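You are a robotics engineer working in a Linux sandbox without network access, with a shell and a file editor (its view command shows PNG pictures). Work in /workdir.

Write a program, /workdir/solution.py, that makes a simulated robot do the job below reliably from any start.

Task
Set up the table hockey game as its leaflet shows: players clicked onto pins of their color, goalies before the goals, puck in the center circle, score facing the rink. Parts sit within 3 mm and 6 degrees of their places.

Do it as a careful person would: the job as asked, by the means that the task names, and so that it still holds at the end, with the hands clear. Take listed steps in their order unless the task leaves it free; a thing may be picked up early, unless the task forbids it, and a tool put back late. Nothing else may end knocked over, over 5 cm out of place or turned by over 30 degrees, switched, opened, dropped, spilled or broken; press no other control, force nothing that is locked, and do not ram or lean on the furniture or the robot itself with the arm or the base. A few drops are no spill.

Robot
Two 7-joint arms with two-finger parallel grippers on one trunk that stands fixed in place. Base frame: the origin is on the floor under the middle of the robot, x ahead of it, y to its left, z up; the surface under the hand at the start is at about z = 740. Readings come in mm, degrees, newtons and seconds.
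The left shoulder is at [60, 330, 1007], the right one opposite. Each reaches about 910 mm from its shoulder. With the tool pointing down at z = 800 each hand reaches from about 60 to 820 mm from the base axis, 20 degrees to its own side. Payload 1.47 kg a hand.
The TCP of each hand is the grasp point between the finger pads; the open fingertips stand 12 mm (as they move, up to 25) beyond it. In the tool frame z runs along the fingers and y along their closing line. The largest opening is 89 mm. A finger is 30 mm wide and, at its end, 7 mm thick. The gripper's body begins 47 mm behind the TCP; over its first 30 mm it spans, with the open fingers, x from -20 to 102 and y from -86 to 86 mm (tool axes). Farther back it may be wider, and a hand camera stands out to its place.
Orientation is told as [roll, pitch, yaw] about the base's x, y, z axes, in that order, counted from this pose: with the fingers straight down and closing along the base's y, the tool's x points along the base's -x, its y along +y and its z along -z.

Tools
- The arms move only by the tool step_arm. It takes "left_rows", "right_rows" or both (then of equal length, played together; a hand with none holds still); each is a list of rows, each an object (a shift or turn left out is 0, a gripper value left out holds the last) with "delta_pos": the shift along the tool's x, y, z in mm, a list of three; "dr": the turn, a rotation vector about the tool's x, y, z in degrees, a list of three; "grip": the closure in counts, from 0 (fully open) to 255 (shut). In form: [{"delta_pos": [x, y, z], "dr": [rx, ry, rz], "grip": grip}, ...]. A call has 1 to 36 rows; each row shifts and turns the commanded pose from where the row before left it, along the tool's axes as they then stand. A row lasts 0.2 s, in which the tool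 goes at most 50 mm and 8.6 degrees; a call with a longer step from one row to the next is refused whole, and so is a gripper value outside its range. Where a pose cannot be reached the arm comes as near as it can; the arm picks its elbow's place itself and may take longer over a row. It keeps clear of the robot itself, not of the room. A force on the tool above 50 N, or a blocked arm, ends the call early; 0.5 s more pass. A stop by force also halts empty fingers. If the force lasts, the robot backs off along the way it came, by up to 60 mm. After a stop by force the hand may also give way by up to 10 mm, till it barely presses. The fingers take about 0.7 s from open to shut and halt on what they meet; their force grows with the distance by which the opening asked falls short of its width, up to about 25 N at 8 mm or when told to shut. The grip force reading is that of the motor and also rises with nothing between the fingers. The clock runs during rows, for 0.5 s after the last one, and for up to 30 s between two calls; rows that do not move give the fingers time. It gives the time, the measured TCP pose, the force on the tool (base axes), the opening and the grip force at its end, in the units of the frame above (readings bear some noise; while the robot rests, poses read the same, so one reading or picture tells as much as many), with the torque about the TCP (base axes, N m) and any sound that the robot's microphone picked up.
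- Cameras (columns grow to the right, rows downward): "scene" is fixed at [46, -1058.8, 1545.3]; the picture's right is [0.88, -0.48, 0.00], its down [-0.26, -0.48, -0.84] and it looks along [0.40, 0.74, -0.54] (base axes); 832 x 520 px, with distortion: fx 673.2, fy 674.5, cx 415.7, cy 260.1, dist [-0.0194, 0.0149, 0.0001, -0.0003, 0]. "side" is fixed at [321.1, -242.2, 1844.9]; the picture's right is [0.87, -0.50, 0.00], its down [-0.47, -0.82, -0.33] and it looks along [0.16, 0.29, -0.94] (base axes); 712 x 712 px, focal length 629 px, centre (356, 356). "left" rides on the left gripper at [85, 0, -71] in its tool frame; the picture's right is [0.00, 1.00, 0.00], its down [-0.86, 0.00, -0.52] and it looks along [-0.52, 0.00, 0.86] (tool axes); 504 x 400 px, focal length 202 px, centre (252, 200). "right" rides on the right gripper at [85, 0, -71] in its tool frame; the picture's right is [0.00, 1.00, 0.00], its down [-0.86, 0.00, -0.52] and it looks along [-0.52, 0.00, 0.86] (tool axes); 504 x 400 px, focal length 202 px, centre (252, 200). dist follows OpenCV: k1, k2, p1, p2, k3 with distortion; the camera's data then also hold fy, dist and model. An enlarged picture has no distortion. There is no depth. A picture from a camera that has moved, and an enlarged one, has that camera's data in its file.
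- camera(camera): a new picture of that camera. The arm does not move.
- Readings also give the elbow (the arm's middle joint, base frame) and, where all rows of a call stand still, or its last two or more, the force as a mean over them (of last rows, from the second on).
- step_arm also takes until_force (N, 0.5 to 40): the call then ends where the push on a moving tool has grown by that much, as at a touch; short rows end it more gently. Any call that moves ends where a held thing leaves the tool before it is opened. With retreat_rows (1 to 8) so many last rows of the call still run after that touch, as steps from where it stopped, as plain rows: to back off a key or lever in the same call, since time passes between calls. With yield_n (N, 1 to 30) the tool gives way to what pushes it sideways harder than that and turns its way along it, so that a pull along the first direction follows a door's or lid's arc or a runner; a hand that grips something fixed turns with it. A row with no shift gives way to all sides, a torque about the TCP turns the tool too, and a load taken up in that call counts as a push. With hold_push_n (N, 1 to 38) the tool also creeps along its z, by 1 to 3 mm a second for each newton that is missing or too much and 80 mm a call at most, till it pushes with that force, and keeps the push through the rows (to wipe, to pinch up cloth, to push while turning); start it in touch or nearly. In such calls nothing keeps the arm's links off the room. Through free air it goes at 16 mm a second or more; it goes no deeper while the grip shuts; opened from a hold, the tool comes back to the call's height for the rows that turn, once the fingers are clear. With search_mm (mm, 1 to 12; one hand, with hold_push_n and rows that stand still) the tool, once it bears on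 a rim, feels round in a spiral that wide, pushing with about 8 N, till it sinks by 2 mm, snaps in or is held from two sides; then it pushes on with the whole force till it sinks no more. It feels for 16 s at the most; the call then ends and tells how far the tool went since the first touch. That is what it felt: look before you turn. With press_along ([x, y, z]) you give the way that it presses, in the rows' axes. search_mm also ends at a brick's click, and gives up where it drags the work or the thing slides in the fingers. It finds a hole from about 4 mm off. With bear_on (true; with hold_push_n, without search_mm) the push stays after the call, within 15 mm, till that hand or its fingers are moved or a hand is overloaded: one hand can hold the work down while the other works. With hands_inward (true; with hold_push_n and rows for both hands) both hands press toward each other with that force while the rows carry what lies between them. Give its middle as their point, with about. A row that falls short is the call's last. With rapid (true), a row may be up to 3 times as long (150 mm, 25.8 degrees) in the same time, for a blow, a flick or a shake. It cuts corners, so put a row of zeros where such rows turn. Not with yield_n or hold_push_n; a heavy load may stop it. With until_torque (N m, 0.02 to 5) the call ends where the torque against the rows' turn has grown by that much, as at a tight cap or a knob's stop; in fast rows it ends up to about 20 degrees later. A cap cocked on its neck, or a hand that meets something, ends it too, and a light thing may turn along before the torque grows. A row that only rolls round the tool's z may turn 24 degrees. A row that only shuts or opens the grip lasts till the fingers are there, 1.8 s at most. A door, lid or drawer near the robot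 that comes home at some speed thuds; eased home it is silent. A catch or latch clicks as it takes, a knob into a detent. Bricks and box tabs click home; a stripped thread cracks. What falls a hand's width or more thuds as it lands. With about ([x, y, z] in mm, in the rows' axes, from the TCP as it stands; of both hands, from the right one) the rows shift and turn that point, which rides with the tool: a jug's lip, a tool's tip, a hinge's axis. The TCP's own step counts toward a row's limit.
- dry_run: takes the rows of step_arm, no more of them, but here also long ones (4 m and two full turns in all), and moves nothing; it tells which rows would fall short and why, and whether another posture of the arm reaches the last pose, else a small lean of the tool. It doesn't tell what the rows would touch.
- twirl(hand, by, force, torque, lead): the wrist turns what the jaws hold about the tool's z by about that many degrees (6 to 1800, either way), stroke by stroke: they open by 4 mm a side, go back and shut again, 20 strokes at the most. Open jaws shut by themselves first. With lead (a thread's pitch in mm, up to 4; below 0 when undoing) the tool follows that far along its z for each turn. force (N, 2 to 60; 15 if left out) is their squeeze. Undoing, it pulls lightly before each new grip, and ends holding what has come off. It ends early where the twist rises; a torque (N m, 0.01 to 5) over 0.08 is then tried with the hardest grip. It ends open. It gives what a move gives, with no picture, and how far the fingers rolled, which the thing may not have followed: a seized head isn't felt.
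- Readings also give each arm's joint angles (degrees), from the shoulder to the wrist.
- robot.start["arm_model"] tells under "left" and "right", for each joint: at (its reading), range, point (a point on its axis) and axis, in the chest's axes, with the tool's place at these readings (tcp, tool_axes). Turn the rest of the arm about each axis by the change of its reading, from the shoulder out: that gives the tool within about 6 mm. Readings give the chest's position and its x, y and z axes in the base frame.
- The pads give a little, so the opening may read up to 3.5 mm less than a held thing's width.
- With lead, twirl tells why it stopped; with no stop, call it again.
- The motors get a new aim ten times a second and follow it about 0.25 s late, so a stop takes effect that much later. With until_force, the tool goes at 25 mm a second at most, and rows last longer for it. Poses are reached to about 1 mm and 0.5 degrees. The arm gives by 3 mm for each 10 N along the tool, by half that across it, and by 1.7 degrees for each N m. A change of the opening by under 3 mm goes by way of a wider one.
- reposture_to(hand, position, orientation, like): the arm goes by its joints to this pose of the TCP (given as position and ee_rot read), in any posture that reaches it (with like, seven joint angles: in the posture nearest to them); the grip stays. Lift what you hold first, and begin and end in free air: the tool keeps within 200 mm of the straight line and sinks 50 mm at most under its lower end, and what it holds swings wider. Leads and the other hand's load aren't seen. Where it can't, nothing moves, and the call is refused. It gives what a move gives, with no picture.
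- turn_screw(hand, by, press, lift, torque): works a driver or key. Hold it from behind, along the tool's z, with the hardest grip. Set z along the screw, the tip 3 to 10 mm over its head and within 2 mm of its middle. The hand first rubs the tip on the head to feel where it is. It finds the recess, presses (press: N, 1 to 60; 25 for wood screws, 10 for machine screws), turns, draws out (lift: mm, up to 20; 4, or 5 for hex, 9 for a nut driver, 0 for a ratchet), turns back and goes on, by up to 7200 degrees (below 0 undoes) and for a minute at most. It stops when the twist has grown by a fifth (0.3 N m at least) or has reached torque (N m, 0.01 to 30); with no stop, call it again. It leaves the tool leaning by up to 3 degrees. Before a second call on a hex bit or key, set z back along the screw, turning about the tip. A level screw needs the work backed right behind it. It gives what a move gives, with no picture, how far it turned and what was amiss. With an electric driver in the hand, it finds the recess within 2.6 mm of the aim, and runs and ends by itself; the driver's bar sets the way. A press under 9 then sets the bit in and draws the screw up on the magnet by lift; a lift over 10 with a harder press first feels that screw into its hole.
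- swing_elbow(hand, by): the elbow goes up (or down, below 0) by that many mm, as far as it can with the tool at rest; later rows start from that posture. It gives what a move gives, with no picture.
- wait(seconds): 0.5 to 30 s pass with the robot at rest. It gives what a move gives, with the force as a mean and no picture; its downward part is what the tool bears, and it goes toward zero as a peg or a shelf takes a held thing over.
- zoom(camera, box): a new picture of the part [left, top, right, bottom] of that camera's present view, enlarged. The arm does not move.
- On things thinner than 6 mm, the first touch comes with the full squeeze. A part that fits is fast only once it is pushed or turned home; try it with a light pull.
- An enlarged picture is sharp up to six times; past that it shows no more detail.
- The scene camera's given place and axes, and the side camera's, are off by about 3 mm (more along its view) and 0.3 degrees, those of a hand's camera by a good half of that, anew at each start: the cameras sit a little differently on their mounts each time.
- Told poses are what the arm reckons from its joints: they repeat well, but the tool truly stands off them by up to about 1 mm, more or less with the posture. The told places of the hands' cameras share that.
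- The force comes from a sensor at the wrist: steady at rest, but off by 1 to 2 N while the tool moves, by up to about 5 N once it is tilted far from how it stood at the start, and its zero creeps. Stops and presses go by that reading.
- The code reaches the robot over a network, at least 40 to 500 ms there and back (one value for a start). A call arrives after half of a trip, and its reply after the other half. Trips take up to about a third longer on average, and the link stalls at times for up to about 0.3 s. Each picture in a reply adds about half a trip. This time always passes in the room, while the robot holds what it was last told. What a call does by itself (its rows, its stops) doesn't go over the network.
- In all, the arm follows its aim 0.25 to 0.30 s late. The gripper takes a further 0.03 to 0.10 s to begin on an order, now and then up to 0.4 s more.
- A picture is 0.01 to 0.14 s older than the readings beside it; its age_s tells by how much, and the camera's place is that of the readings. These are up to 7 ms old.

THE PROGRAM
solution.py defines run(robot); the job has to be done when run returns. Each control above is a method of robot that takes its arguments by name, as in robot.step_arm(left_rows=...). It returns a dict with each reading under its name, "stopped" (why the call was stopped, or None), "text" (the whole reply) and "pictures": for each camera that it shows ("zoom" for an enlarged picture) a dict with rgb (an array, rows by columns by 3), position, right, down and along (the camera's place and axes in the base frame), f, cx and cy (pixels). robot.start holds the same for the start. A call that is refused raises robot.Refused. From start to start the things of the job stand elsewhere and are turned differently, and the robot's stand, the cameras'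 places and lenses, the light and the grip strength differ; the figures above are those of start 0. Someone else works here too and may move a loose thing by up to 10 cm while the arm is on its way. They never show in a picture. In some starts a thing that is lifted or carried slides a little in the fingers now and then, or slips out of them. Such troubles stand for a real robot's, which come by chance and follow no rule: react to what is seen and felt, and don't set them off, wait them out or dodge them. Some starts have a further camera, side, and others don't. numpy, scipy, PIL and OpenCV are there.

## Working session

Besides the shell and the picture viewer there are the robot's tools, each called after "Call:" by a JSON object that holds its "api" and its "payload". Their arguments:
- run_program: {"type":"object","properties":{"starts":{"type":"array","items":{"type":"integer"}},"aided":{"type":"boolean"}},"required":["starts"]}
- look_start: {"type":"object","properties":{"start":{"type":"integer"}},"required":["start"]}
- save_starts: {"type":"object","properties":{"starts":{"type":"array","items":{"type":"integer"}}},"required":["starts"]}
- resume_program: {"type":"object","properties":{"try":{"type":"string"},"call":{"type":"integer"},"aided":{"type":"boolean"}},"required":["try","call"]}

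Start 0 reads:
t: 0.0
left_position: [389.2, 250.2, 1073.7]
left_ee_rot: [0.0, -0.1, 0.2]
left_contact_force: [0.0, 0.0, 0.0]
left_ft_torque: [0.0, 0.0, 0.0]
left_grip_width: 88.7
left_finger_force: 0.0
left_joint angles: [82.1, -46.2, -45.0, 123.0, -30.8, 92.8, -134.1]
left_elbow: [71.1, 519.0, 1237.1]
right_position: [458.9, -59.9, 996.9]
right_ee_rot: [0.0, 0.0, 0.0]
right_contact_force: [0.0, 0.0, 0.0]
right_ft_torque: [0.0, 0.0, 0.0]
right_grip_width: 88.7
right_finger_force: 0.1
right_joint angles: [28.7, 1.2, 5.4, 110.5, -0.1, 68.2, -145.8]
right_elbow: [109.1, -296.9, 1299.0]
chest position: [-0.1, -0.1, 1007.1]
chest axes: [[1.0, 0.0004, 0.0], [-0.0004, 1.0, 0.0], [0.0, 0.0, 1.0]]
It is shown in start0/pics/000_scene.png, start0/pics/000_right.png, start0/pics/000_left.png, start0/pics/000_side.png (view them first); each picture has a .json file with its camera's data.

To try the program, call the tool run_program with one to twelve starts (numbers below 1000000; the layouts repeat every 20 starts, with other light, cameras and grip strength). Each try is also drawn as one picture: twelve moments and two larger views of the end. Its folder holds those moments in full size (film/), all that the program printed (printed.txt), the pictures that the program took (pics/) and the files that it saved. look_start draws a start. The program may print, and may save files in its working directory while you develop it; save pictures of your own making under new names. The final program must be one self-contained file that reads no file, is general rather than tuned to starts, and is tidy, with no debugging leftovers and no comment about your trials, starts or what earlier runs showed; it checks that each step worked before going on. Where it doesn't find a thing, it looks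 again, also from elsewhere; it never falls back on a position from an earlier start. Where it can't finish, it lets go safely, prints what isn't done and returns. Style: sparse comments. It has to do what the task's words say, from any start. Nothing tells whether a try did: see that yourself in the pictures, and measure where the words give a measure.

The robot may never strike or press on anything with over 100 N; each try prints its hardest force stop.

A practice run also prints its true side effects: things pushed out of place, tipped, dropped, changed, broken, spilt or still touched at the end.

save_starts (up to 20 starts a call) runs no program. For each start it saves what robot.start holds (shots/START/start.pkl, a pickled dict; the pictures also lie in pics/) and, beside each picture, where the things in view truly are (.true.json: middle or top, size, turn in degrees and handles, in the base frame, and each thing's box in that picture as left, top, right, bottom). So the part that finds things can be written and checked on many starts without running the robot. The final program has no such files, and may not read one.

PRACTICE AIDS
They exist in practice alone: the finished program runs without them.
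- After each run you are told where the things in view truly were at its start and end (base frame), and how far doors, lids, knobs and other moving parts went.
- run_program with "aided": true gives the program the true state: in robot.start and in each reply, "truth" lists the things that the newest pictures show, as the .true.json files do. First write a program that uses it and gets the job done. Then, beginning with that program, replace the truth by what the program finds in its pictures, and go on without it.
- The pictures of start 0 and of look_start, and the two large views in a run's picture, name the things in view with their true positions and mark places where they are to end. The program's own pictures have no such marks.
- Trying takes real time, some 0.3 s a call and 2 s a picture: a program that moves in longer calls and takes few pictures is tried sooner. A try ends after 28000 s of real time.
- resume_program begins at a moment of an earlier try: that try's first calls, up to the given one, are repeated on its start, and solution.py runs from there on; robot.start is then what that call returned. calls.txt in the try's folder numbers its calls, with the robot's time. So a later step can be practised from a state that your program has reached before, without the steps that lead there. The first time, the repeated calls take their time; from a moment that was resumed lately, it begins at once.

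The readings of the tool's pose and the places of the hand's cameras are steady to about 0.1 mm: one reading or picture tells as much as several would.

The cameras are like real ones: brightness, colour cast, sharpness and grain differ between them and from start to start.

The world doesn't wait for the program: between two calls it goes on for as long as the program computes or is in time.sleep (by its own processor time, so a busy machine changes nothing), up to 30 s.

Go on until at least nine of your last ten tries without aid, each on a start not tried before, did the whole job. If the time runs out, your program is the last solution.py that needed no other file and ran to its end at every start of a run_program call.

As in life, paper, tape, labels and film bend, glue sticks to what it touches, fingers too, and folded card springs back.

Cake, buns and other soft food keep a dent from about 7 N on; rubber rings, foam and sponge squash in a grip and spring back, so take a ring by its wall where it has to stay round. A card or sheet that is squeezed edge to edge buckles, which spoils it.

```bash
cd /workdir && ls -laR . | head -50 && for f in start0/pics/*.json; do echo $f; cat $f; echo; done; nproc; free -g; python3 -V; pip list 2>/dev/null
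```

```text
.:
total 16
drwxr-xr-x  4 agent agent 4096 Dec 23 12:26 .
drwxr-xr-x 22 root  root  4096 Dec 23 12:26 ..
drwxr-xr-x  2 agent agent 4096 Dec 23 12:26 pics
drwxr-xr-x  3 agent agent 4096 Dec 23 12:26 start0

./pics:
total 8
drwxr-xr-x 2 agent agent 4096 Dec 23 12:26 .
drwxr-xr-x 4 agent agent 4096 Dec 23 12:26 ..

./start0:
total 12
drwxr-xr-x 3 agent agent 4096 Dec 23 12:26 .
drwxr-xr-x 4 agent agent 4096 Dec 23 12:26 ..
drwxr-xr-x 2 agent agent 4096 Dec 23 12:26 pics

./start0/pics:
total 1964
drwxr-xr-x 2 agent agent   4096 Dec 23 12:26 .
drwxr-xr-x 3 agent agent   4096 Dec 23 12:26 ..
-rw-r--r-- 1 agent agent    193 Jan  1  1970 000_left.json
-rw-r--r-- 1 agent agent 324174 Jan  1  1970 000_left.png
-rw-r--r-- 1 agent agent    193 Jan  1  1970 000_right.json
-rw-r--r-- 1 agent agent 299771 Jan  1  1970 000_right.png
-rw-r--r-- 1 agent agent    275 Jan  1  1970 000_scene.json
-rw-r--r-- 1 agent agent 627551 Jan  1  1970 000_scene.png
-rw-r--r-- 1 agent agent    195 Jan  1  1970 000_side.json
-rw-r--r-- 1 agent agent 723106 Jan  1  1970 000_side.png
start0/pics/000_left.json
{"position": [304.1, 249.8, 1144.9], "right": [-0.0027, 1.0, 0.0011], "down": [0.8558, 0.0019, 0.5173], "along": [0.5173, 0.0024, -0.8558], "f": 201.5, "cx": 252.0, "cy": 200.0, "age_s": 0.025}
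start0/pics/000_right.json
{"position": [373.2, -60.1, 1068.4], "right": [-0.0003, 1.0, 0.0009], "down": [0.8564, -0.0002, 0.5163], "along": [0.5163, 0.001, -0.8564], "f": 201.5, "cx": 252.0, "cy": 200.0, "age_s": 0.026}
start0/pics/000_scene.json
{"position": [46.0, -1058.8, 1545.3], "right": [0.8785, -0.4778, 0.0], "down": [-0.2599, -0.4779, -0.8391], "along": [0.4009, 0.7371, -0.544], "f": 673.2, "cx": 415.7, "cy": 260.1, "fy": 674.5, "dist": [-0.0194, 0.0149, 0.0001, -0.0003, 0], "model": "radial", "age_s": 0.062}
start0/pics/000_side.json
{"position": [321.1, -242.2, 1844.9], "right": [0.8666, -0.4989, 0.0], "down": [-0.471, -0.818, -0.3303], "along": [0.1648, 0.2862, -0.9439], "f": 629.1, "cx": 356.0, "cy": 356.0, "age_s": 0.074}
2
               total        used        free      shared  buff/cache   available
Mem:               3           0           3           0           0           3
Swap:              0           0           0
Python 3.13.15
```

View /workdir/start0/pics/000_scene.png

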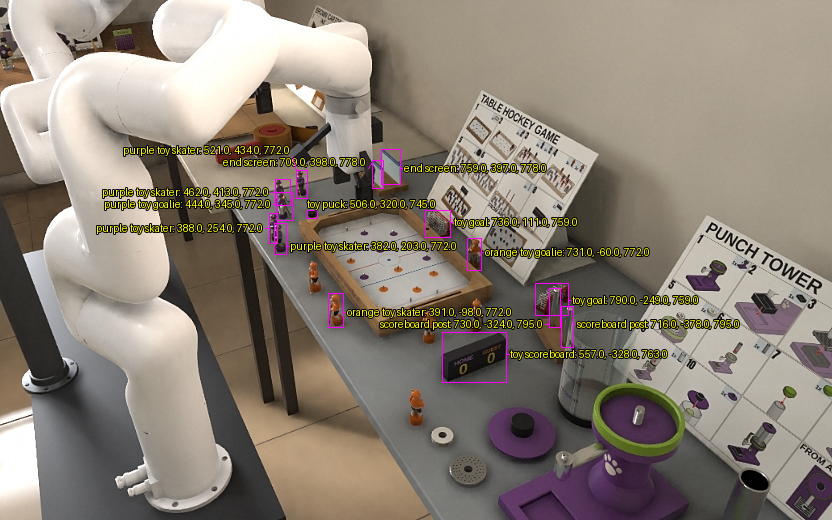

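View /workdir/start0/pics/000_right.png

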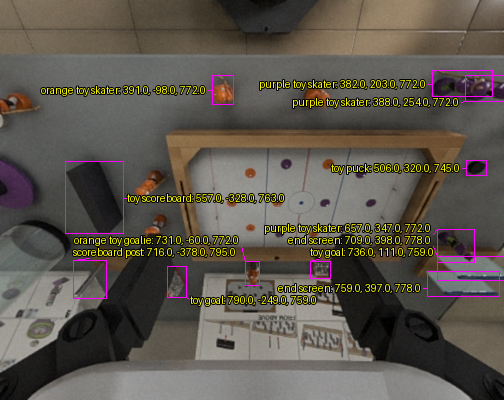

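View /workdir/start0/pics/000_left.png

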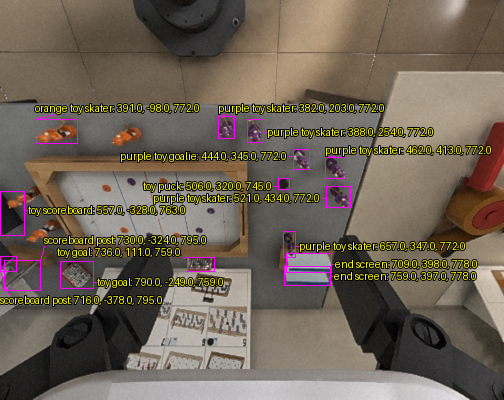

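View /workdir/start0/pics/000_side.png

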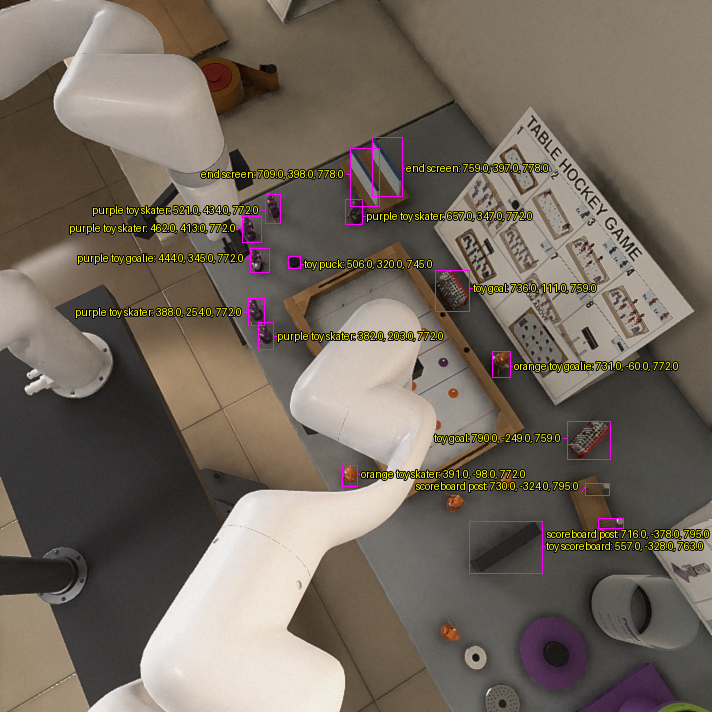

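Call:
{"api": "save_starts", "payload": {"starts": [0,1,2,3,4,5,6,7,8,9,10,11,12,13,14,15,16,17,18,19]}}

```text
shots/0: start.pkl, pics/000_scene.true.json, pics/000_right.true.json, pics/000_left.true.json, pics/000_side.true.json
shots/1: start.pkl, pics/000_scene.true.json, pics/000_right.true.json, pics/000_left.true.json, pics/000_side.true.json
shots/2: start.pkl, pics/000_scene.true.json, pics/000_right.true.json, pics/000_left.true.json, pics/000_side.true.json
shots/3: start.pkl, pics/000_scene.true.json, pics/000_right.true.json, pics/000_left.true.json, pics/000_side.true.json
shots/4: start.pkl, pics/000_scene.true.json, pics/000_right.true.json, pics/000_left.true.json, pics/000_side.true.json
shots/5: start.pkl, pics/000_scene.true.json, pics/000_right.true.json, pics/000_left.true.json, pics/000_side.true.json
shots/6: start.pkl, pics/000_scene.true.json, pics/000_right.true.json, pics/000_left.true.json, pics/000_side.true.json
shots/7: start.pkl, pics/000_scene.true.json, pics/000_right.true.json, pics/000_left.true.json, pics/000_side.true.json
shots/8: start.pkl, pics/000_scene.true.json, pics/000_right.true.json, pics/000_left.true.json, pics/000_side.true.json
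shots/9: start.pkl, pics/000_scene.true.json, pics/000_right.true.json, pics/000_left.true.json, pics/000_side.true.json
shots/10: start.pkl, pics/000_scene.true.json, pics/000_right.true.json, pics/000_left.true.json, pics/000_side.true.json
shots/11: start.pkl, pics/000_scene.true.json, pics/000_right.true.json, pics/000_left.true.json, pics/000_side.true.json
shots/12: start.pkl, pics/000_scene.true.json, pics/000_right.true.json, pics/000_left.true.json, pics/000_side.true.json
shots/13: start.pkl, pics/000_scene.true.json, pics/000_right.true.json, pics/000_left.true.json, pics/000_side.true.json
shots/14: start.pkl, pics/000_scene.true.json, pics/000_right.true.json, pics/000_left.true.json, pics/000_side.true.json
shots/15: start.pkl, pics/000_scene.true.json, pics/000_right.true.json, pics/000_left.true.json, pics/000_side.true.json
shots/16: start.pkl, pics/000_scene.true.json, pics/000_right.true.json, pics/000_left.true.json, pics/000_side.true.json
shots/17: start.pkl, pics/000_scene.true.json, pics/000_right.true.json, pics/000_left.true.json, pics/000_side.true.json
shots/18: start.pkl, pics/000_scene.true.json, pics/000_right.true.json, pics/000_left.true.json, pics/000_side.true.json
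shots/19: start.pkl, pics/000_scene.true.json, pics/000_right.true.json, pics/000_left.true.json, pics/000_side.true.json
```

Call:
{"api": "look_start", "payload": {"start": 1}}

```text
t: 0.0
left_position: [360.5, 153.0, 1091.5]
left_ee_rot: [0.0, 0.0, 0.0]
left_contact_force: [0.0, 0.0, 0.0]
left_ft_torque: [0.0, 0.0, 0.0]
left_grip_width: 88.8
left_finger_force: 0.0
left_joint angles: [61.4, -27.7, -23.3, 120.2, -10.6, 85.6, -138.6]
left_elbow: [32.8, 422.0, 1289.0]
right_position: [435.9, -155.6, 1023.7]
right_ee_rot: [0.0, 0.0, 0.0]
right_contact_force: [0.0, 0.0, 0.0]
right_ft_torque: [0.0, 0.0, 0.0]
right_grip_width: 88.8
right_finger_force: 0.0
right_joint angles: [83.2, -20.8, -50.6, 120.1, -16.6, 74.1, -140.9]
right_elbow: [92.0, -406.9, 1293.2]
chest position: [0.1, 0.0, 1007.0]
chest axes: [[1.0, 0.0004, 0.0], [-0.0004, 1.0, 0.0], [0.0, 0.0, 1.0]]
pictures: runs/002_start1/pics/000_scene.png, runs/002_start1/pics/000_right.png, runs/002_start1/pics/000_left.png, runs/002_start1/pics/000_side.png
```

```bash
cd /workdir && ls shots/0 shots/0/pics && for c in scene right left side; do echo == $c; cat shots/0/pics/000_$c.true.json; echo; done; python3 -c "
import pickle
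d=pickle.load(open('shots/0/start.pkl','rb'))
for k,v in d.items():
    if k!='pictures': print(k,':',v)
for k,v in d['pictures'].items(): print(k,{a:(b if a!='rgb' else b.shape) for a,b in v.items()})
"
```

```text
shots/0:
pics
start.pkl

shots/0/pics:
000_left.json
000_left.png
000_left.true.json
000_right.json
000_right.png
000_right.true.json
000_scene.json
000_scene.png
000_scene.true.json
000_side.json
000_side.png
000_side.true.json
== scene
{"time_s": 0.0, "things": [{"name": "toy goal", "centre": [736.0, 111.0, 759.0], "size": [34.0, 70.0, 38.0], "yaw": 0.0, "tilt": 0, "foot_top_z": [740.0, 778.0], "box": [425, 210, 450, 237]}, {"name": "end screen", "centre": [759.0, 397.0, 778.0], "size": [110.0, 6.0, 66.0], "yaw": -91.0, "tilt": 0, "foot_top_z": [745.0, 811.0], "box": [381, 149, 400, 184]}, {"name": "scoreboard post", "centre": [716.0, -378.0, 795.0], "size": [10.0, 10.0, 100.0], "yaw": -105.0, "tilt": 0, "foot_top_z": [745.0, 845.0], "box": [561, 306, 573, 347]}, {"name": "toy goal", "centre": [790.0, -249.0, 759.0], "size": [34.0, 70.0, 38.0], "yaw": -77.0, "tilt": 0, "foot_top_z": [740.0, 778.0], "box": [535, 283, 568, 315]}, {"name": "end screen", "centre": [709.0, 398.0, 778.0], "size": [110.0, 6.0, 66.0], "yaw": -91.0, "tilt": 0, "foot_top_z": [745.0, 811.0], "box": [372, 160, 383, 188]}, {"name": "scoreboard post", "centre": [730.0, -324.0, 795.0], "size": [10.0, 10.0, 100.0], "yaw": -105.0, "tilt": 0, "foot_top_z": [745.0, 845.0], "box": [549, 288, 560, 327]}, {"name": "toy scoreboard", "centre": [557.0, -328.0, 763.0], "size": [120.0, 22.0, 46.0], "yaw": 1.0, "tilt": 0, "foot_top_z": [740.0, 786.0], "box": [442, 332, 506, 382]}, {"name": "toy puck", "centre": [506.0, 320.0, 745.0], "size": [22.0, 22.0, 10.0], "yaw": 175.0, "tilt": 0, "foot_top_z":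 [740.0, 750.0], "box": [307, 210, 317, 218]}, {"name": "purple toy goalie", "centre": [444.0, 345.0, 772.0], "size": [28.0, 29.0, 65.0], "yaw": 48.0, "tilt": 0, "foot_top_z": [740.0, 805.0], "box": [277, 192, 292, 220]}, {"name": "purple toy skater", "centre": [388.0, 254.0, 772.0], "size": [28.0, 29.0, 65.0], "yaw": -99.0, "tilt": 0, "foot_top_z": [740.0, 805.0], "box": [269, 213, 277, 243]}, {"name": "purple toy skater", "centre": [462.0, 413.0, 772.0], "size": [28.0, 29.0, 65.0], "yaw": 41.0, "tilt": 0, "foot_top_z": [740.0, 805.0], "box": [275, 179, 290, 205]}, {"name": "purple toy skater", "centre": [521.0, 434.0, 772.0], "size": [28.0, 29.0, 65.0], "yaw": -60.0, "tilt": 0, "foot_top_z": [740.0, 805.0], "box": [296, 170, 307, 198]}, {"name": "purple toy skater", "centre": [382.0, 203.0, 772.0], "size": [28.0, 29.0, 65.0], "yaw": -98.0, "tilt": 0, "foot_top_z": [740.0, 805.0], "box": [274, 223, 286, 254]}, {"name": "purple toy skater", "centre": [657.0, 347.0, 772.0], "size": [28.0, 29.0, 65.0], "yaw": -170.0, "tilt": 0, "foot_top_z": [740.0, 805.0]}, {"name": "orange toy goalie", "centre": [731.0, -60.0, 772.0], "size": [28.0, 29.0, 65.0], "yaw": -65.0, "tilt": 0, "foot_top_z": [740.0, 805.0], "box": [467, 238, 481, 270]}, {"name": "orange toy skater", "centre": [391.0, -98.0, 772.0], "size": [28.0, 29.0, 65.0], "yaw": -116.0, "tilt": 0, "foot_top_z": [740.0, 805.0], "box": [328, 293, 343, 327]}]}
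== right
{"time_s": 0.0, "things": [{"name": "toy goal", "centre": [736.0, 111.0, 759.0], "size": [34.0, 70.0, 38.0], "yaw": 0.0, "tilt": 0, "foot_top_z": [740.0, 778.0], "box": [310, 261, 330, 278]}, {"name": "end screen", "centre": [759.0, 397.0, 778.0], "size": [110.0, 6.0, 66.0], "yaw": -91.0, "tilt": 0, "foot_top_z": [745.0, 811.0], "box": [427, 271, 499, 296]}, {"name": "scoreboard post", "centre": [716.0, -378.0, 795.0], "size": [10.0, 10.0, 100.0], "yaw": -105.0, "tilt": 0, "foot_top_z": [745.0, 845.0], "box": [73, 260, 106, 298]}, {"name": "toy goal", "centre": [790.0, -249.0, 759.0], "size": [34.0, 70.0, 38.0], "yaw": -77.0, "tilt": 0, "foot_top_z": [740.0, 778.0], "box": [167, 266, 186, 297]}, {"name": "end screen", "centre": [709.0, 398.0, 778.0], "size": [110.0, 6.0, 66.0], "yaw": -91.0, "tilt": 0, "foot_top_z": [745.0, 811.0], "box": [437, 256, 504, 280]}, {"name": "scoreboard post", "centre": [730.0, -324.0, 795.0], "size": [10.0, 10.0, 100.0], "yaw": -105.0, "tilt": 0, "foot_top_z": [745.0, 845.0]}, {"name": "toy scoreboard", "centre": [557.0, -328.0, 763.0], "size": [120.0, 22.0, 46.0], "yaw": 1.0, "tilt": 0, "foot_top_z": [740.0, 786.0], "box": [65, 161, 123, 233]}, {"name": "toy puck", "centre": [506.0, 320.0, 745.0], "size": [22.0, 22.0, 10.0], "yaw": 175.0, "tilt": 0, "foot_top_z": [740.0, 750.0], "box": [466, 160, 486, 175]}, {"name": "purple toy goalie", "centre": [444.0, 345.0, 772.0], "size": [28.0, 29.0, 65.0], "yaw": 48.0, "tilt": 0, "foot_top_z": [740.0, 805.0]}, {"name": "purple toy skater", "centre": [388.0, 254.0, 772.0], "size": [28.0, 29.0, 65.0], "yaw": -99.0, "tilt": 0, "foot_top_z": [740.0, 805.0], "box": [465, 75, 504, 101]}, {"name": "purple toy skater", "centre": [462.0, 413.0, 772.0], "size": [28.0, 29.0, 65.0], "yaw": 41.0, "tilt":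 0, "foot_top_z": [740.0, 805.0]}, {"name": "purple toy skater", "centre": [521.0, 434.0, 772.0], "size": [28.0, 29.0, 65.0], "yaw": -60.0, "tilt": 0, "foot_top_z": [740.0, 805.0]}, {"name": "purple toy skater", "centre": [382.0, 203.0, 772.0], "size": [28.0, 29.0, 65.0], "yaw": -98.0, "tilt": 0, "foot_top_z": [740.0, 805.0], "box": [432, 70, 492, 96]}, {"name": "purple toy skater", "centre": [657.0, 347.0, 772.0], "size": [28.0, 29.0, 65.0], "yaw": -170.0, "tilt": 0, "foot_top_z": [740.0, 805.0], "box": [437, 229, 474, 262]}, {"name": "orange toy goalie", "centre": [731.0, -60.0, 772.0], "size": [28.0, 29.0, 65.0], "yaw": -65.0, "tilt": 0, "foot_top_z": [740.0, 805.0], "box": [245, 261, 259, 285]}, {"name": "orange toy skater", "centre": [391.0, -98.0, 772.0], "size": [28.0, 29.0, 65.0], "yaw": -116.0, "tilt": 0, "foot_top_z": [740.0, 805.0], "box": [212, 75, 233, 104]}]}
== left
{"time_s": 0.0, "things": [{"name": "toy goal", "centre": [736.0, 111.0, 759.0], "size": [34.0, 70.0, 38.0], "yaw": 0.0, "tilt": 0, "foot_top_z": [740.0, 778.0], "box": [187, 257, 214, 271]}, {"name": "end screen", "centre": [759.0, 397.0, 778.0], "size": [110.0, 6.0, 66.0], "yaw": -91.0, "tilt": 0, "foot_top_z": [745.0, 811.0], "box": [284, 266, 330, 285]}, {"name": "scoreboard post", "centre": [716.0, -378.0, 795.0], "size": [10.0, 10.0, 100.0], "yaw": -105.0, "tilt": 0, "foot_top_z": [745.0, 845.0], "box": [0, 256, 16, 271]}, {"name": "toy goal", "centre": [790.0, -249.0, 759.0], "size": [34.0, 70.0, 38.0], "yaw": -77.0, "tilt": 0, "foot_top_z": [740.0, 778.0], "box": [60, 261, 93, 288]}, {"name": "end screen", "centre": [709.0, 398.0, 778.0], "size": [110.0, 6.0, 66.0], "yaw": -91.0, "tilt": 0, "foot_top_z": [745.0, 811.0], "box": [286, 253, 331, 272]}, {"name": "scoreboard post", "centre":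 [730.0, -324.0, 795.0], "size": [10.0, 10.0, 100.0], "yaw": -105.0, "tilt": 0, "foot_top_z": [745.0, 845.0], "box": [4, 260, 40, 290]}, {"name": "toy scoreboard", "centre": [557.0, -328.0, 763.0], "size": [120.0, 22.0, 46.0], "yaw": 1.0, "tilt": 0, "foot_top_z": [740.0, 786.0], "box": [0, 191, 24, 235]}, {"name": "toy puck", "centre": [506.0, 320.0, 745.0], "size": [22.0, 22.0, 10.0], "yaw": 175.0, "tilt": 0, "foot_top_z": [740.0, 750.0], "box": [278, 178, 289, 189]}, {"name": "purple toy goalie", "centre": [444.0, 345.0, 772.0], "size": [28.0, 29.0, 65.0], "yaw": 48.0, "tilt": 0, "foot_top_z": [740.0, 805.0], "box": [293, 149, 309, 169]}, {"name": "purple toy skater", "centre": [388.0, 254.0, 772.0], "size": [28.0, 29.0, 65.0], "yaw": -99.0, "tilt": 0, "foot_top_z": [740.0, 805.0], "box": [247, 119, 263, 142]}, {"name": "purple toy skater", "centre": [462.0, 413.0, 772.0], "size": [28.0, 29.0, 65.0], "yaw": 41.0, "tilt": 0, "foot_top_z": [740.0, 805.0], "box": [325, 157, 345, 178]}, {"name": "purple toy skater", "centre": [521.0, 434.0, 772.0], "size": [28.0, 29.0, 65.0], "yaw": -60.0, "tilt": 0, "foot_top_z": [740.0, 805.0], "box": [326, 186, 350, 207]}, {"name": "purple toy skater", "centre": [382.0, 203.0, 772.0], "size": [28.0, 29.0, 65.0], "yaw": -98.0, "tilt": 0, "foot_top_z": [740.0, 805.0], "box": [218, 116, 234, 138]}, {"name": "purple toy skater", "centre": [657.0, 347.0, 772.0], "size": [28.0, 29.0, 65.0], "yaw": -170.0, "tilt": 0, "foot_top_z": [740.0, 805.0], "box": [283, 231, 295, 257]}, {"name": "orange toy goalie", "centre": [731.0, -60.0, 772.0], "size": [28.0, 29.0, 65.0], "yaw": -65.0, "tilt": 0, "foot_top_z": [740.0, 805.0]}, {"name": "orange toy skater", "centre": [391.0, -98.0, 772.0], "size": [28.0, 29.0, 65.0], "yaw": -116.0, "tilt": 0, "foot_top_z":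 [740.0, 805.0], "box": [35, 119, 77, 143]}]}
== side
{"time_s": 0.0, "things": [{"name": "toy goal", "centre": [736.0, 111.0, 759.0], "size": [34.0, 70.0, 38.0], "yaw": 0.0, "tilt": 0, "foot_top_z": [740.0, 778.0], "box": [435, 270, 469, 311]}, {"name": "end screen", "centre": [759.0, 397.0, 778.0], "size": [110.0, 6.0, 66.0], "yaw": -91.0, "tilt": 0, "foot_top_z": [745.0, 811.0], "box": [372, 137, 402, 196]}, {"name": "scoreboard post", "centre": [716.0, -378.0, 795.0], "size": [10.0, 10.0, 100.0], "yaw": -105.0, "tilt": 0, "foot_top_z": [745.0, 845.0], "box": [598, 518, 623, 528]}, {"name": "toy goal", "centre": [790.0, -249.0, 759.0], "size": [34.0, 70.0, 38.0], "yaw": -77.0, "tilt": 0, "foot_top_z": [740.0, 778.0], "box": [567, 421, 610, 459]}, {"name": "end screen", "centre": [709.0, 398.0, 778.0], "size": [110.0, 6.0, 66.0], "yaw": -91.0, "tilt": 0, "foot_top_z": [745.0, 811.0], "box": [350, 148, 379, 206]}, {"name": "scoreboard post", "centre": [730.0, -324.0, 795.0], "size": [10.0, 10.0, 100.0], "yaw": -105.0, "tilt": 0, "foot_top_z": [745.0, 845.0], "box": [585, 483, 609, 495]}, {"name": "toy scoreboard", "centre": [557.0, -328.0, 763.0], "size": [120.0, 22.0, 46.0], "yaw": 1.0, "tilt": 0, "foot_top_z": [740.0, 786.0], "box": [469, 521, 542, 573]}, {"name": "toy puck", "centre": [506.0, 320.0, 745.0], "size": [22.0, 22.0, 10.0], "yaw": 175.0, "tilt": 0, "foot_top_z": [740.0, 750.0], "box": [288, 256, 300, 268]}, {"name": "purple toy goalie", "centre": [444.0, 345.0, 772.0], "size": [28.0, 29.0, 65.0], "yaw": 48.0, "tilt": 0, "foot_top_z": [740.0, 805.0], "box": [250, 248, 269, 272]}, {"name": "purple toy skater", "centre": [388.0, 254.0, 772.0], "size": [28.0, 29.0, 65.0], "yaw": -99.0, "tilt": 0, "foot_top_z": [740.0, 805.0], "box": [248, 298, 264, 325]}, {"name":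 "purple toy skater", "centre": [462.0, 413.0, 772.0], "size": [28.0, 29.0, 65.0], "yaw": 41.0, "tilt": 0, "foot_top_z": [740.0, 805.0], "box": [242, 216, 261, 242]}, {"name": "purple toy skater", "centre": [521.0, 434.0, 772.0], "size": [28.0, 29.0, 65.0], "yaw": -60.0, "tilt": 0, "foot_top_z": [740.0, 805.0], "box": [265, 194, 280, 223]}, {"name": "purple toy skater", "centre": [382.0, 203.0, 772.0], "size": [28.0, 29.0, 65.0], "yaw": -98.0, "tilt": 0, "foot_top_z": [740.0, 805.0], "box": [258, 322, 273, 349]}, {"name": "purple toy skater", "centre": [657.0, 347.0, 772.0], "size": [28.0, 29.0, 65.0], "yaw": -170.0, "tilt": 0, "foot_top_z": [740.0, 805.0], "box": [345, 199, 362, 224]}, {"name": "orange toy goalie", "centre": [731.0, -60.0, 772.0], "size": [28.0, 29.0, 65.0], "yaw": -65.0, "tilt": 0, "foot_top_z": [740.0, 805.0], "box": [492, 351, 510, 377]}, {"name": "orange toy skater", "centre": [391.0, -98.0, 772.0], "size": [28.0, 29.0, 65.0], "yaw": -116.0, "tilt": 0, "foot_top_z": [740.0, 805.0], "box": [342, 465, 357, 486]}]}
stopped : None
text : t: 0.0
left_position: [389.2, 250.2, 1073.7]
left_ee_rot: [0.0, -0.1, 0.2]
left_contact_force: [0.0, 0.0, 0.0]
left_ft_torque: [0.0, 0.0, 0.0]
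left_grip_width: 88.7
left_finger_force: 0.0
left_joint angles: [82.1, -46.2, -45.0, 123.0, -30.8, 92.8, -134.1]
left_elbow: [71.1, 519.0, 1237.1]
right_position: [458.9, -59.9, 996.9]
right_ee_rot: [0.0, 0.0, 0.0]
right_contact_force: [0.0, 0.0, 0.0]
right_ft_torque: [0.0, 0.0, 0.0]
right_grip_width: 88.7
right_finger_force: 0.1
right_joint angles: [28.7, 1.2, 5.4, 110.5, -0.1, 68.2, -145.8]
right_elbow: [109.1, -296.9, 1299.0]
chest position: [-0.1, -0.1, 1007.1]
chest axes: [[1.0, 0.0004, 0.0], [-0.0004, 1.0, 0.0], [0.0, 0.0, 1.0]]
t : 0.0
left_position : [389.2, 250.2, 1073.7]
left_ee_rot : [0.0, -0.1, 0.2]
left_contact_force : [0.0, 0.0, 0.0]
left_ft_torque : [0.0, 0.0, 0.0]
left_grip_width : 88.7
left_finger_force : 0.0
left_joint angles : [82.1, -46.2, -45.0, 123.0, -30.8, 92.8, -134.1]
left_elbow : [71.1, 519.0, 1237.1]
right_position : [458.9, -59.9, 996.9]
right_ee_rot : [0.0, 0.0, 0.0]
right_contact_force : [0.0, 0.0, 0.0]
right_ft_torque : [0.0, 0.0, 0.0]
right_grip_width : 88.7
right_finger_force : 0.1
right_joint angles : [28.7, 1.2, 5.4, 110.5, -0.1, 68.2, -145.8]
right_elbow : [109.1, -296.9, 1299.0]
chest position : [-0.1, -0.1, 1007.1]
chest axes : [[1.0, 0.0004, 0.0], [-0.0004, 1.0, 0.0], [0.0, 0.0, 1.0]]
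arm_model : {'left': {'at': [82.12, -46.18, -44.99, 123.02, -30.77, 92.85, -134.15], 'range': [[-175.0, 175.0], [-116.0, 118.0], [-175.0, 175.0], [-3.0, 181.0], [-175.0, 175.0], [-95.0, 178.0], [-175.0, 175.0]], 'point': [[60.0, 330.0, 0.0], [60.0, 330.0, 0.0], [31.0, 539.4, 202.9], [71.3, 519.0, 229.7], [336.2, 304.2, 313.5], [336.2, 304.2, 313.5], [389.4, 249.8, 216.6]], 'axis': [[0.0, 0.0, -1.0], [0.9906, 0.137, 0.0], [0.0989, -0.7147, -0.6925], [0.6334, 0.5819, -0.5101], [-0.6974, 0.7149, -0.0505], [0.7158, 0.6983, 0.0009], [-0.0012, -0.0001, 1.0]], 'slides': [False, False, False, False, False, False, False], 'tcp': [389.5, 249.8, 66.8], 'tool_axes': [[-1.0, -0.0025, -0.0012], [-0.0025, 1.0, 0.0001], [0.0012, 0.0001, -1.0]]}, 'right': {'at': [28.73, 1.24, 5.41, 110.52, -0.12, 68.24, -145.82], 'range': [[-175.0, 175.0], [-116.0, 118.0], [-175.0, 175.0], [-3.0, 181.0], [-175.0, 175.0], [-95.0, 178.0], [-175.0, 175.0]], 'point': [[60.0, -330.0, 0.0], [60.0, -330.0, 0.0], [65.6, -326.9, 292.9], [109.0, -297.5, 291.8], [396.0, -102.7, 236.8], [396.0, -102.7, 236.8], [458.9, -60.0, 139.8]], 'axis': [[0.0, 0.0, 1.0], [-0.4807, 0.8769, 0.0], [0.019, 0.0104, 0.9998], [-0.5613, 0.8276, 0.002], [0.7683, 0.5219, -0.3707], [-0.5619, 0.8272, 0.0], [0.0, 0.0, -1.0]], 'slides': [False, False, False, False, False, False, False], 'tcp': [458.9, -60.0, -10.0], 'tool_axes': [[-1.0, -0.0001, 0.0], [-0.0001, 1.0, 0.0], [0.0, 0.0, -1.0]]}}
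scene {'position': array([   46. , -1058.8,  1545.3]), 'right': array([ 0.8785, -0.4778,  0.    ]), 'down': array([-0.2599, -0.4779, -0.8391]), 'along': array([ 0.4009,  0.7371, -0.544 ]), 'f': 673.2, 'cx': 415.7, 'cy': 260.1, 'fy': 674.5, 'dist': array([-0.0194,  0.0149,  0.0001, -0.0003,  0.    ]), 'model': 'radial', 'age_s': 0.062, 'rgb': (520, 832, 3)}
right {'position': array([ 373.2,  -60.1, 1068.4]), 'right': array([-3.e-04,  1.e+00,  9.e-04]), 'down': array([ 8.564e-01, -2.000e-04,  5.163e-01]), 'along': array([ 0.5163,  0.001 , -0.8564]), 'f': 201.5, 'cx': 252.0, 'cy': 200.0, 'age_s': 0.026, 'rgb': (400, 504, 3)}
left {'position': array([ 304.1,  249.8, 1144.9]), 'right': array([-0.0027,  1.    ,  0.0011]), 'down': array([0.8558, 0.0019, 0.5173]), 'along': array([ 0.5173,  0.0024, -0.8558]), 'f': 201.5, 'cx': 252.0, 'cy': 200.0, 'age_s': 0.025, 'rgb': (400, 504, 3)}
side {'position': array([ 321.1, -242.2, 1844.9]), 'right': array([ 0.8666, -0.4989,  0.    ]), 'down': array([-0.471 , -0.818 , -0.3303]), 'along': array([ 0.1648,  0.2862, -0.9439]), 'f': 629.1, 'cx': 356.0, 'cy': 356.0, 'age_s': 0.074, 'rgb': (712, 712, 3)}
```

View /workdir/runs/002_start1/pics/000_scene.png

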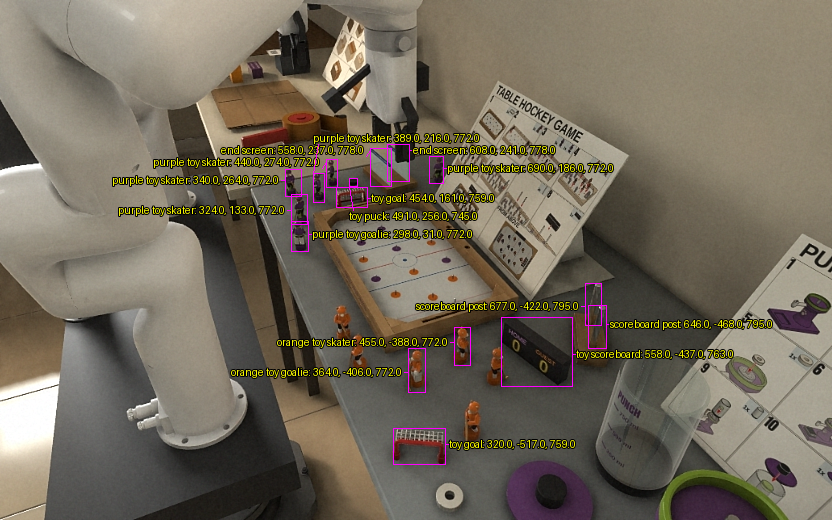

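View /workdir/runs/002_start1/pics/000_side.png

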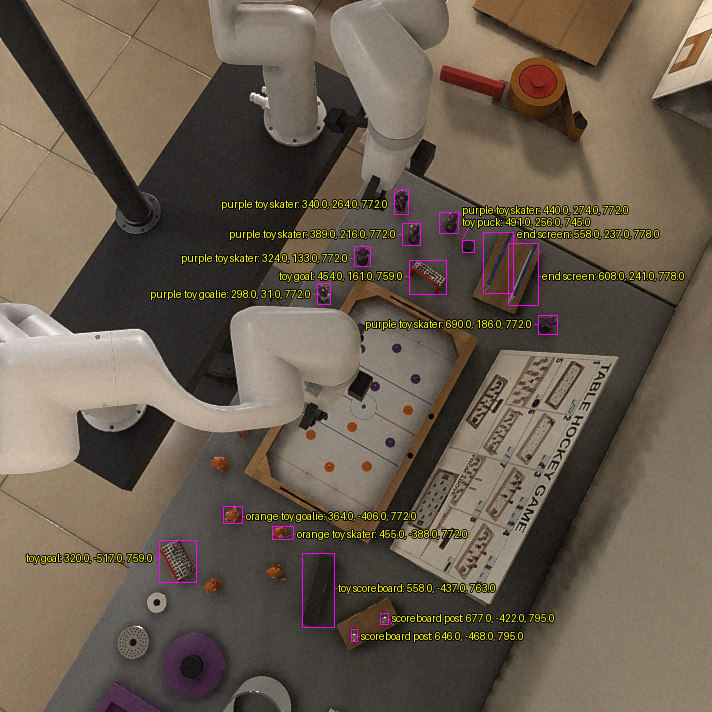

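```bash
cd /workdir && mkdir -p my && cat > my/sheet.py <<'E'
import pickle, numpy as np, cv2, sys
from PIL import Image
for k in range(0,20,4):
    ims=[]
    for s in range(k,k+4):
        d=pickle.load(open(f'shots/{s}/start.pkl','rb'))
        im=d['pictures']['scene']['rgb'].copy()
        im=cv2.resize(im,(832,520))
        cv2.putText(im,str(s),(10,30),0,1,(255,0,0),2)
        ims.append(im)
        print(s,list(d['pictures']),{c:(p['rgb'].shape,p['f']) for c,p in d['pictures'].items()},d['left_position'],d['right_position'],d['chest position'])
    Image.fromarray(np.vstack([np.hstack(ims[:2]),np.hstack(ims[2:])])).save(f'my/sheet{k}.png')
E
python3 my/sheet.py
```

```text
0 ['scene', 'right', 'left', 'side'] {'scene': ((520, 832, 3), 673.2), 'right': ((400, 504, 3), 201.5), 'left': ((400, 504, 3), 201.5), 'side': ((712, 712, 3), 629.1)} [389.2, 250.2, 1073.7] [458.9, -59.9, 996.9] [-0.1, -0.1, 1007.1]
1 ['scene', 'right', 'left', 'side'] {'scene': ((520, 832, 3), 543.6), 'right': ((400, 504, 3), 201.5), 'left': ((400, 504, 3), 201.5), 'side': ((712, 712, 3), 790.4)} [360.5, 153.0, 1091.5] [435.9, -155.6, 1023.7] [0.1, 0.0, 1007.0]
2 ['scene', 'right', 'left', 'side'] {'scene': ((520, 832, 3), 518.8), 'right': ((400, 504, 3), 201.5), 'left': ((400, 504, 3), 201.5), 'side': ((712, 712, 3), 870.5)} [526.1, 397.0, 1021.7] [462.2, -4.4, 1087.9] [-0.2, 0.1, 1007.0]
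3 ['scene', 'right', 'left', 'side'] {'scene': ((520, 832, 3), 634.6), 'right': ((400, 504, 3), 201.5), 'left': ((400, 504, 3), 201.5), 'side': ((712, 712, 3), 640.1)} [467.9, 331.3, 1007.6] [446.7, -120.7, 993.8] [0.0, -0.0, 1006.9]
4 ['scene', 'right', 'left', 'side'] {'scene': ((520, 832, 3), 673.2), 'right': ((400, 504, 3), 201.5), 'left': ((400, 504, 3), 201.5), 'side': ((712, 712, 3), 815.2)} [354.7, 164.4, 1093.3] [445.4, -125.5, 1015.6] [0.0, 0.0, 1007.2]
5 ['scene', 'right', 'left', 'side'] {'scene': ((520, 832, 3), 591.3), 'right': ((400, 504, 3), 201.5), 'left': ((400, 504, 3), 201.5), 'side': ((712, 712, 3), 975.5)} [396.5, 358.0, 1070.0] [492.3, -50.7, 1042.7] [-0.2, -0.1, 1006.8]
6 ['scene', 'right', 'left', 'side'] {'scene': ((520, 832, 3), 673.2), 'right': ((400, 504, 3), 201.5), 'left': ((400, 504, 3), 201.5), 'side': ((712, 712, 3), 583.0)} [444.7, 461.7, 1067.8] [462.5, 20.0, 1061.0] [0.2, -0.0, 1007.0]
7 ['scene', 'right', 'left', 'side'] {'scene': ((520, 832, 3), 555.5), 'right': ((400, 504, 3), 201.5), 'left': ((400, 504, 3), 201.5), 'side': ((712, 712, 3), 601.6)} [400.3, 232.1, 1071.7] [446.9, -121.5, 1007.7] [0.0, -0.1, 1007.0]
8 ['scene', 'right', 'left', 'side'] {'scene': ((520, 832, 3), 498.3), 'right': ((400, 504, 3), 201.5), 'left': ((400, 504, 3), 201.5), 'side': ((712, 712, 3), 797.2)} [442.7, 239.1, 1028.7] [445.3, -124.7, 1002.0] [0.0, -0.1, 1006.8]
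9 ['scene', 'right', 'left', 'side'] {'scene': ((520, 832, 3), 602.5), 'right': ((400, 504, 3), 201.5), 'left': ((400, 504, 3), 201.5), 'side': ((712, 712, 3), 575.9)} [396.6, 357.9, 1051.6] [462.6, 14.0, 998.2] [0.0, 0.0, 1006.9]
10 ['scene', 'right', 'left', 'side'] {'scene': ((520, 832, 3), 564.9), 'right': ((400, 504, 3), 201.5), 'left': ((400, 504, 3), 201.5), 'side': ((712, 712, 3), 602.6)} [397.0, 237.7, 1046.3] [443.7, -131.7, 1023.6] [-0.2, 0.0, 1007.1]
11 ['scene', 'right', 'left', 'side'] {'scene': ((520, 832, 3), 573.6), 'right': ((400, 504, 3), 201.5), 'left': ((400, 504, 3), 201.5), 'side': ((712, 712, 3), 844.8)} [430.0, 261.7, 1070.8] [445.4, -127.0, 1001.7] [0.0, -0.1, 1007.1]
12 ['scene', 'right', 'left', 'side'] {'scene': ((520, 832, 3), 627.3), 'right': ((400, 504, 3), 201.5), 'left': ((400, 504, 3), 201.5), 'side': ((712, 712, 3), 660.5)} [397.8, 237.3, 1080.1] [497.6, -87.1, 1007.1] [0.2, 0.1, 1007.0]
13 ['scene', 'right', 'left', 'side'] {'scene': ((520, 832, 3), 544.6), 'right': ((400, 504, 3), 201.5), 'left': ((400, 504, 3), 201.5), 'side': ((712, 712, 3), 644.9)} [438.4, 148.3, 1026.2] [403.9, -227.3, 1053.8] [-0.1, 0.0, 1006.9]
14 ['scene', 'right', 'left', 'side'] {'scene': ((520, 832, 3), 522.4), 'right': ((400, 504, 3), 201.5), 'left': ((400, 504, 3), 201.5), 'side': ((712, 712, 3), 794.9)} [443.5, 267.7, 986.3] [388.5, -49.8, 1084.0] [-0.1, 0.0, 1007.0]
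15 ['scene', 'right', 'left', 'side'] {'scene': ((520, 832, 3), 516.7), 'right': ((400, 504, 3), 201.5), 'left': ((400, 504, 3), 201.5), 'side': ((712, 712, 3), 542.3)} [410.7, 213.5, 1067.7] [384.6, -73.8, 1054.5] [0.1, 0.0, 1007.1]
16 ['scene', 'right', 'left', 'side'] {'scene': ((520, 832, 3), 601.1), 'right': ((400, 504, 3), 201.5), 'left': ((400, 504, 3), 201.5), 'side': ((712, 712, 3), 713.9)} [437.8, 148.7, 1025.8] [420.2, -195.3, 1044.4] [0.1, 0.0, 1006.9]
17 ['scene', 'right', 'left', 'side'] {'scene': ((520, 832, 3), 572.4), 'right': ((400, 504, 3), 201.5), 'left': ((400, 504, 3), 201.5), 'side': ((712, 712, 3), 881.0)} [466.8, 396.4, 1050.9] [550.0, -7.9, 1006.1] [0.0, -0.0, 1007.1]
18 ['scene', 'right', 'left', 'side'] {'scene': ((520, 832, 3), 673.2), 'right': ((400, 504, 3), 201.5), 'left': ((400, 504, 3), 201.5), 'side': ((712, 712, 3), 665.0)} [465.9, 337.0, 1013.9] [445.2, -125.0, 1059.4] [0.0, 0.0, 1007.1]
19 ['scene', 'right', 'left', 'side'] {'scene': ((520, 832, 3), 516.5), 'right': ((400, 504, 3), 201.5), 'left': ((400, 504, 3), 201.5), 'side': ((712, 712, 3), 937.8)} [420.0, 194.8, 1040.0] [596.8, -279.7, 992.8] [-0.1, 0.0, 1006.9]
```

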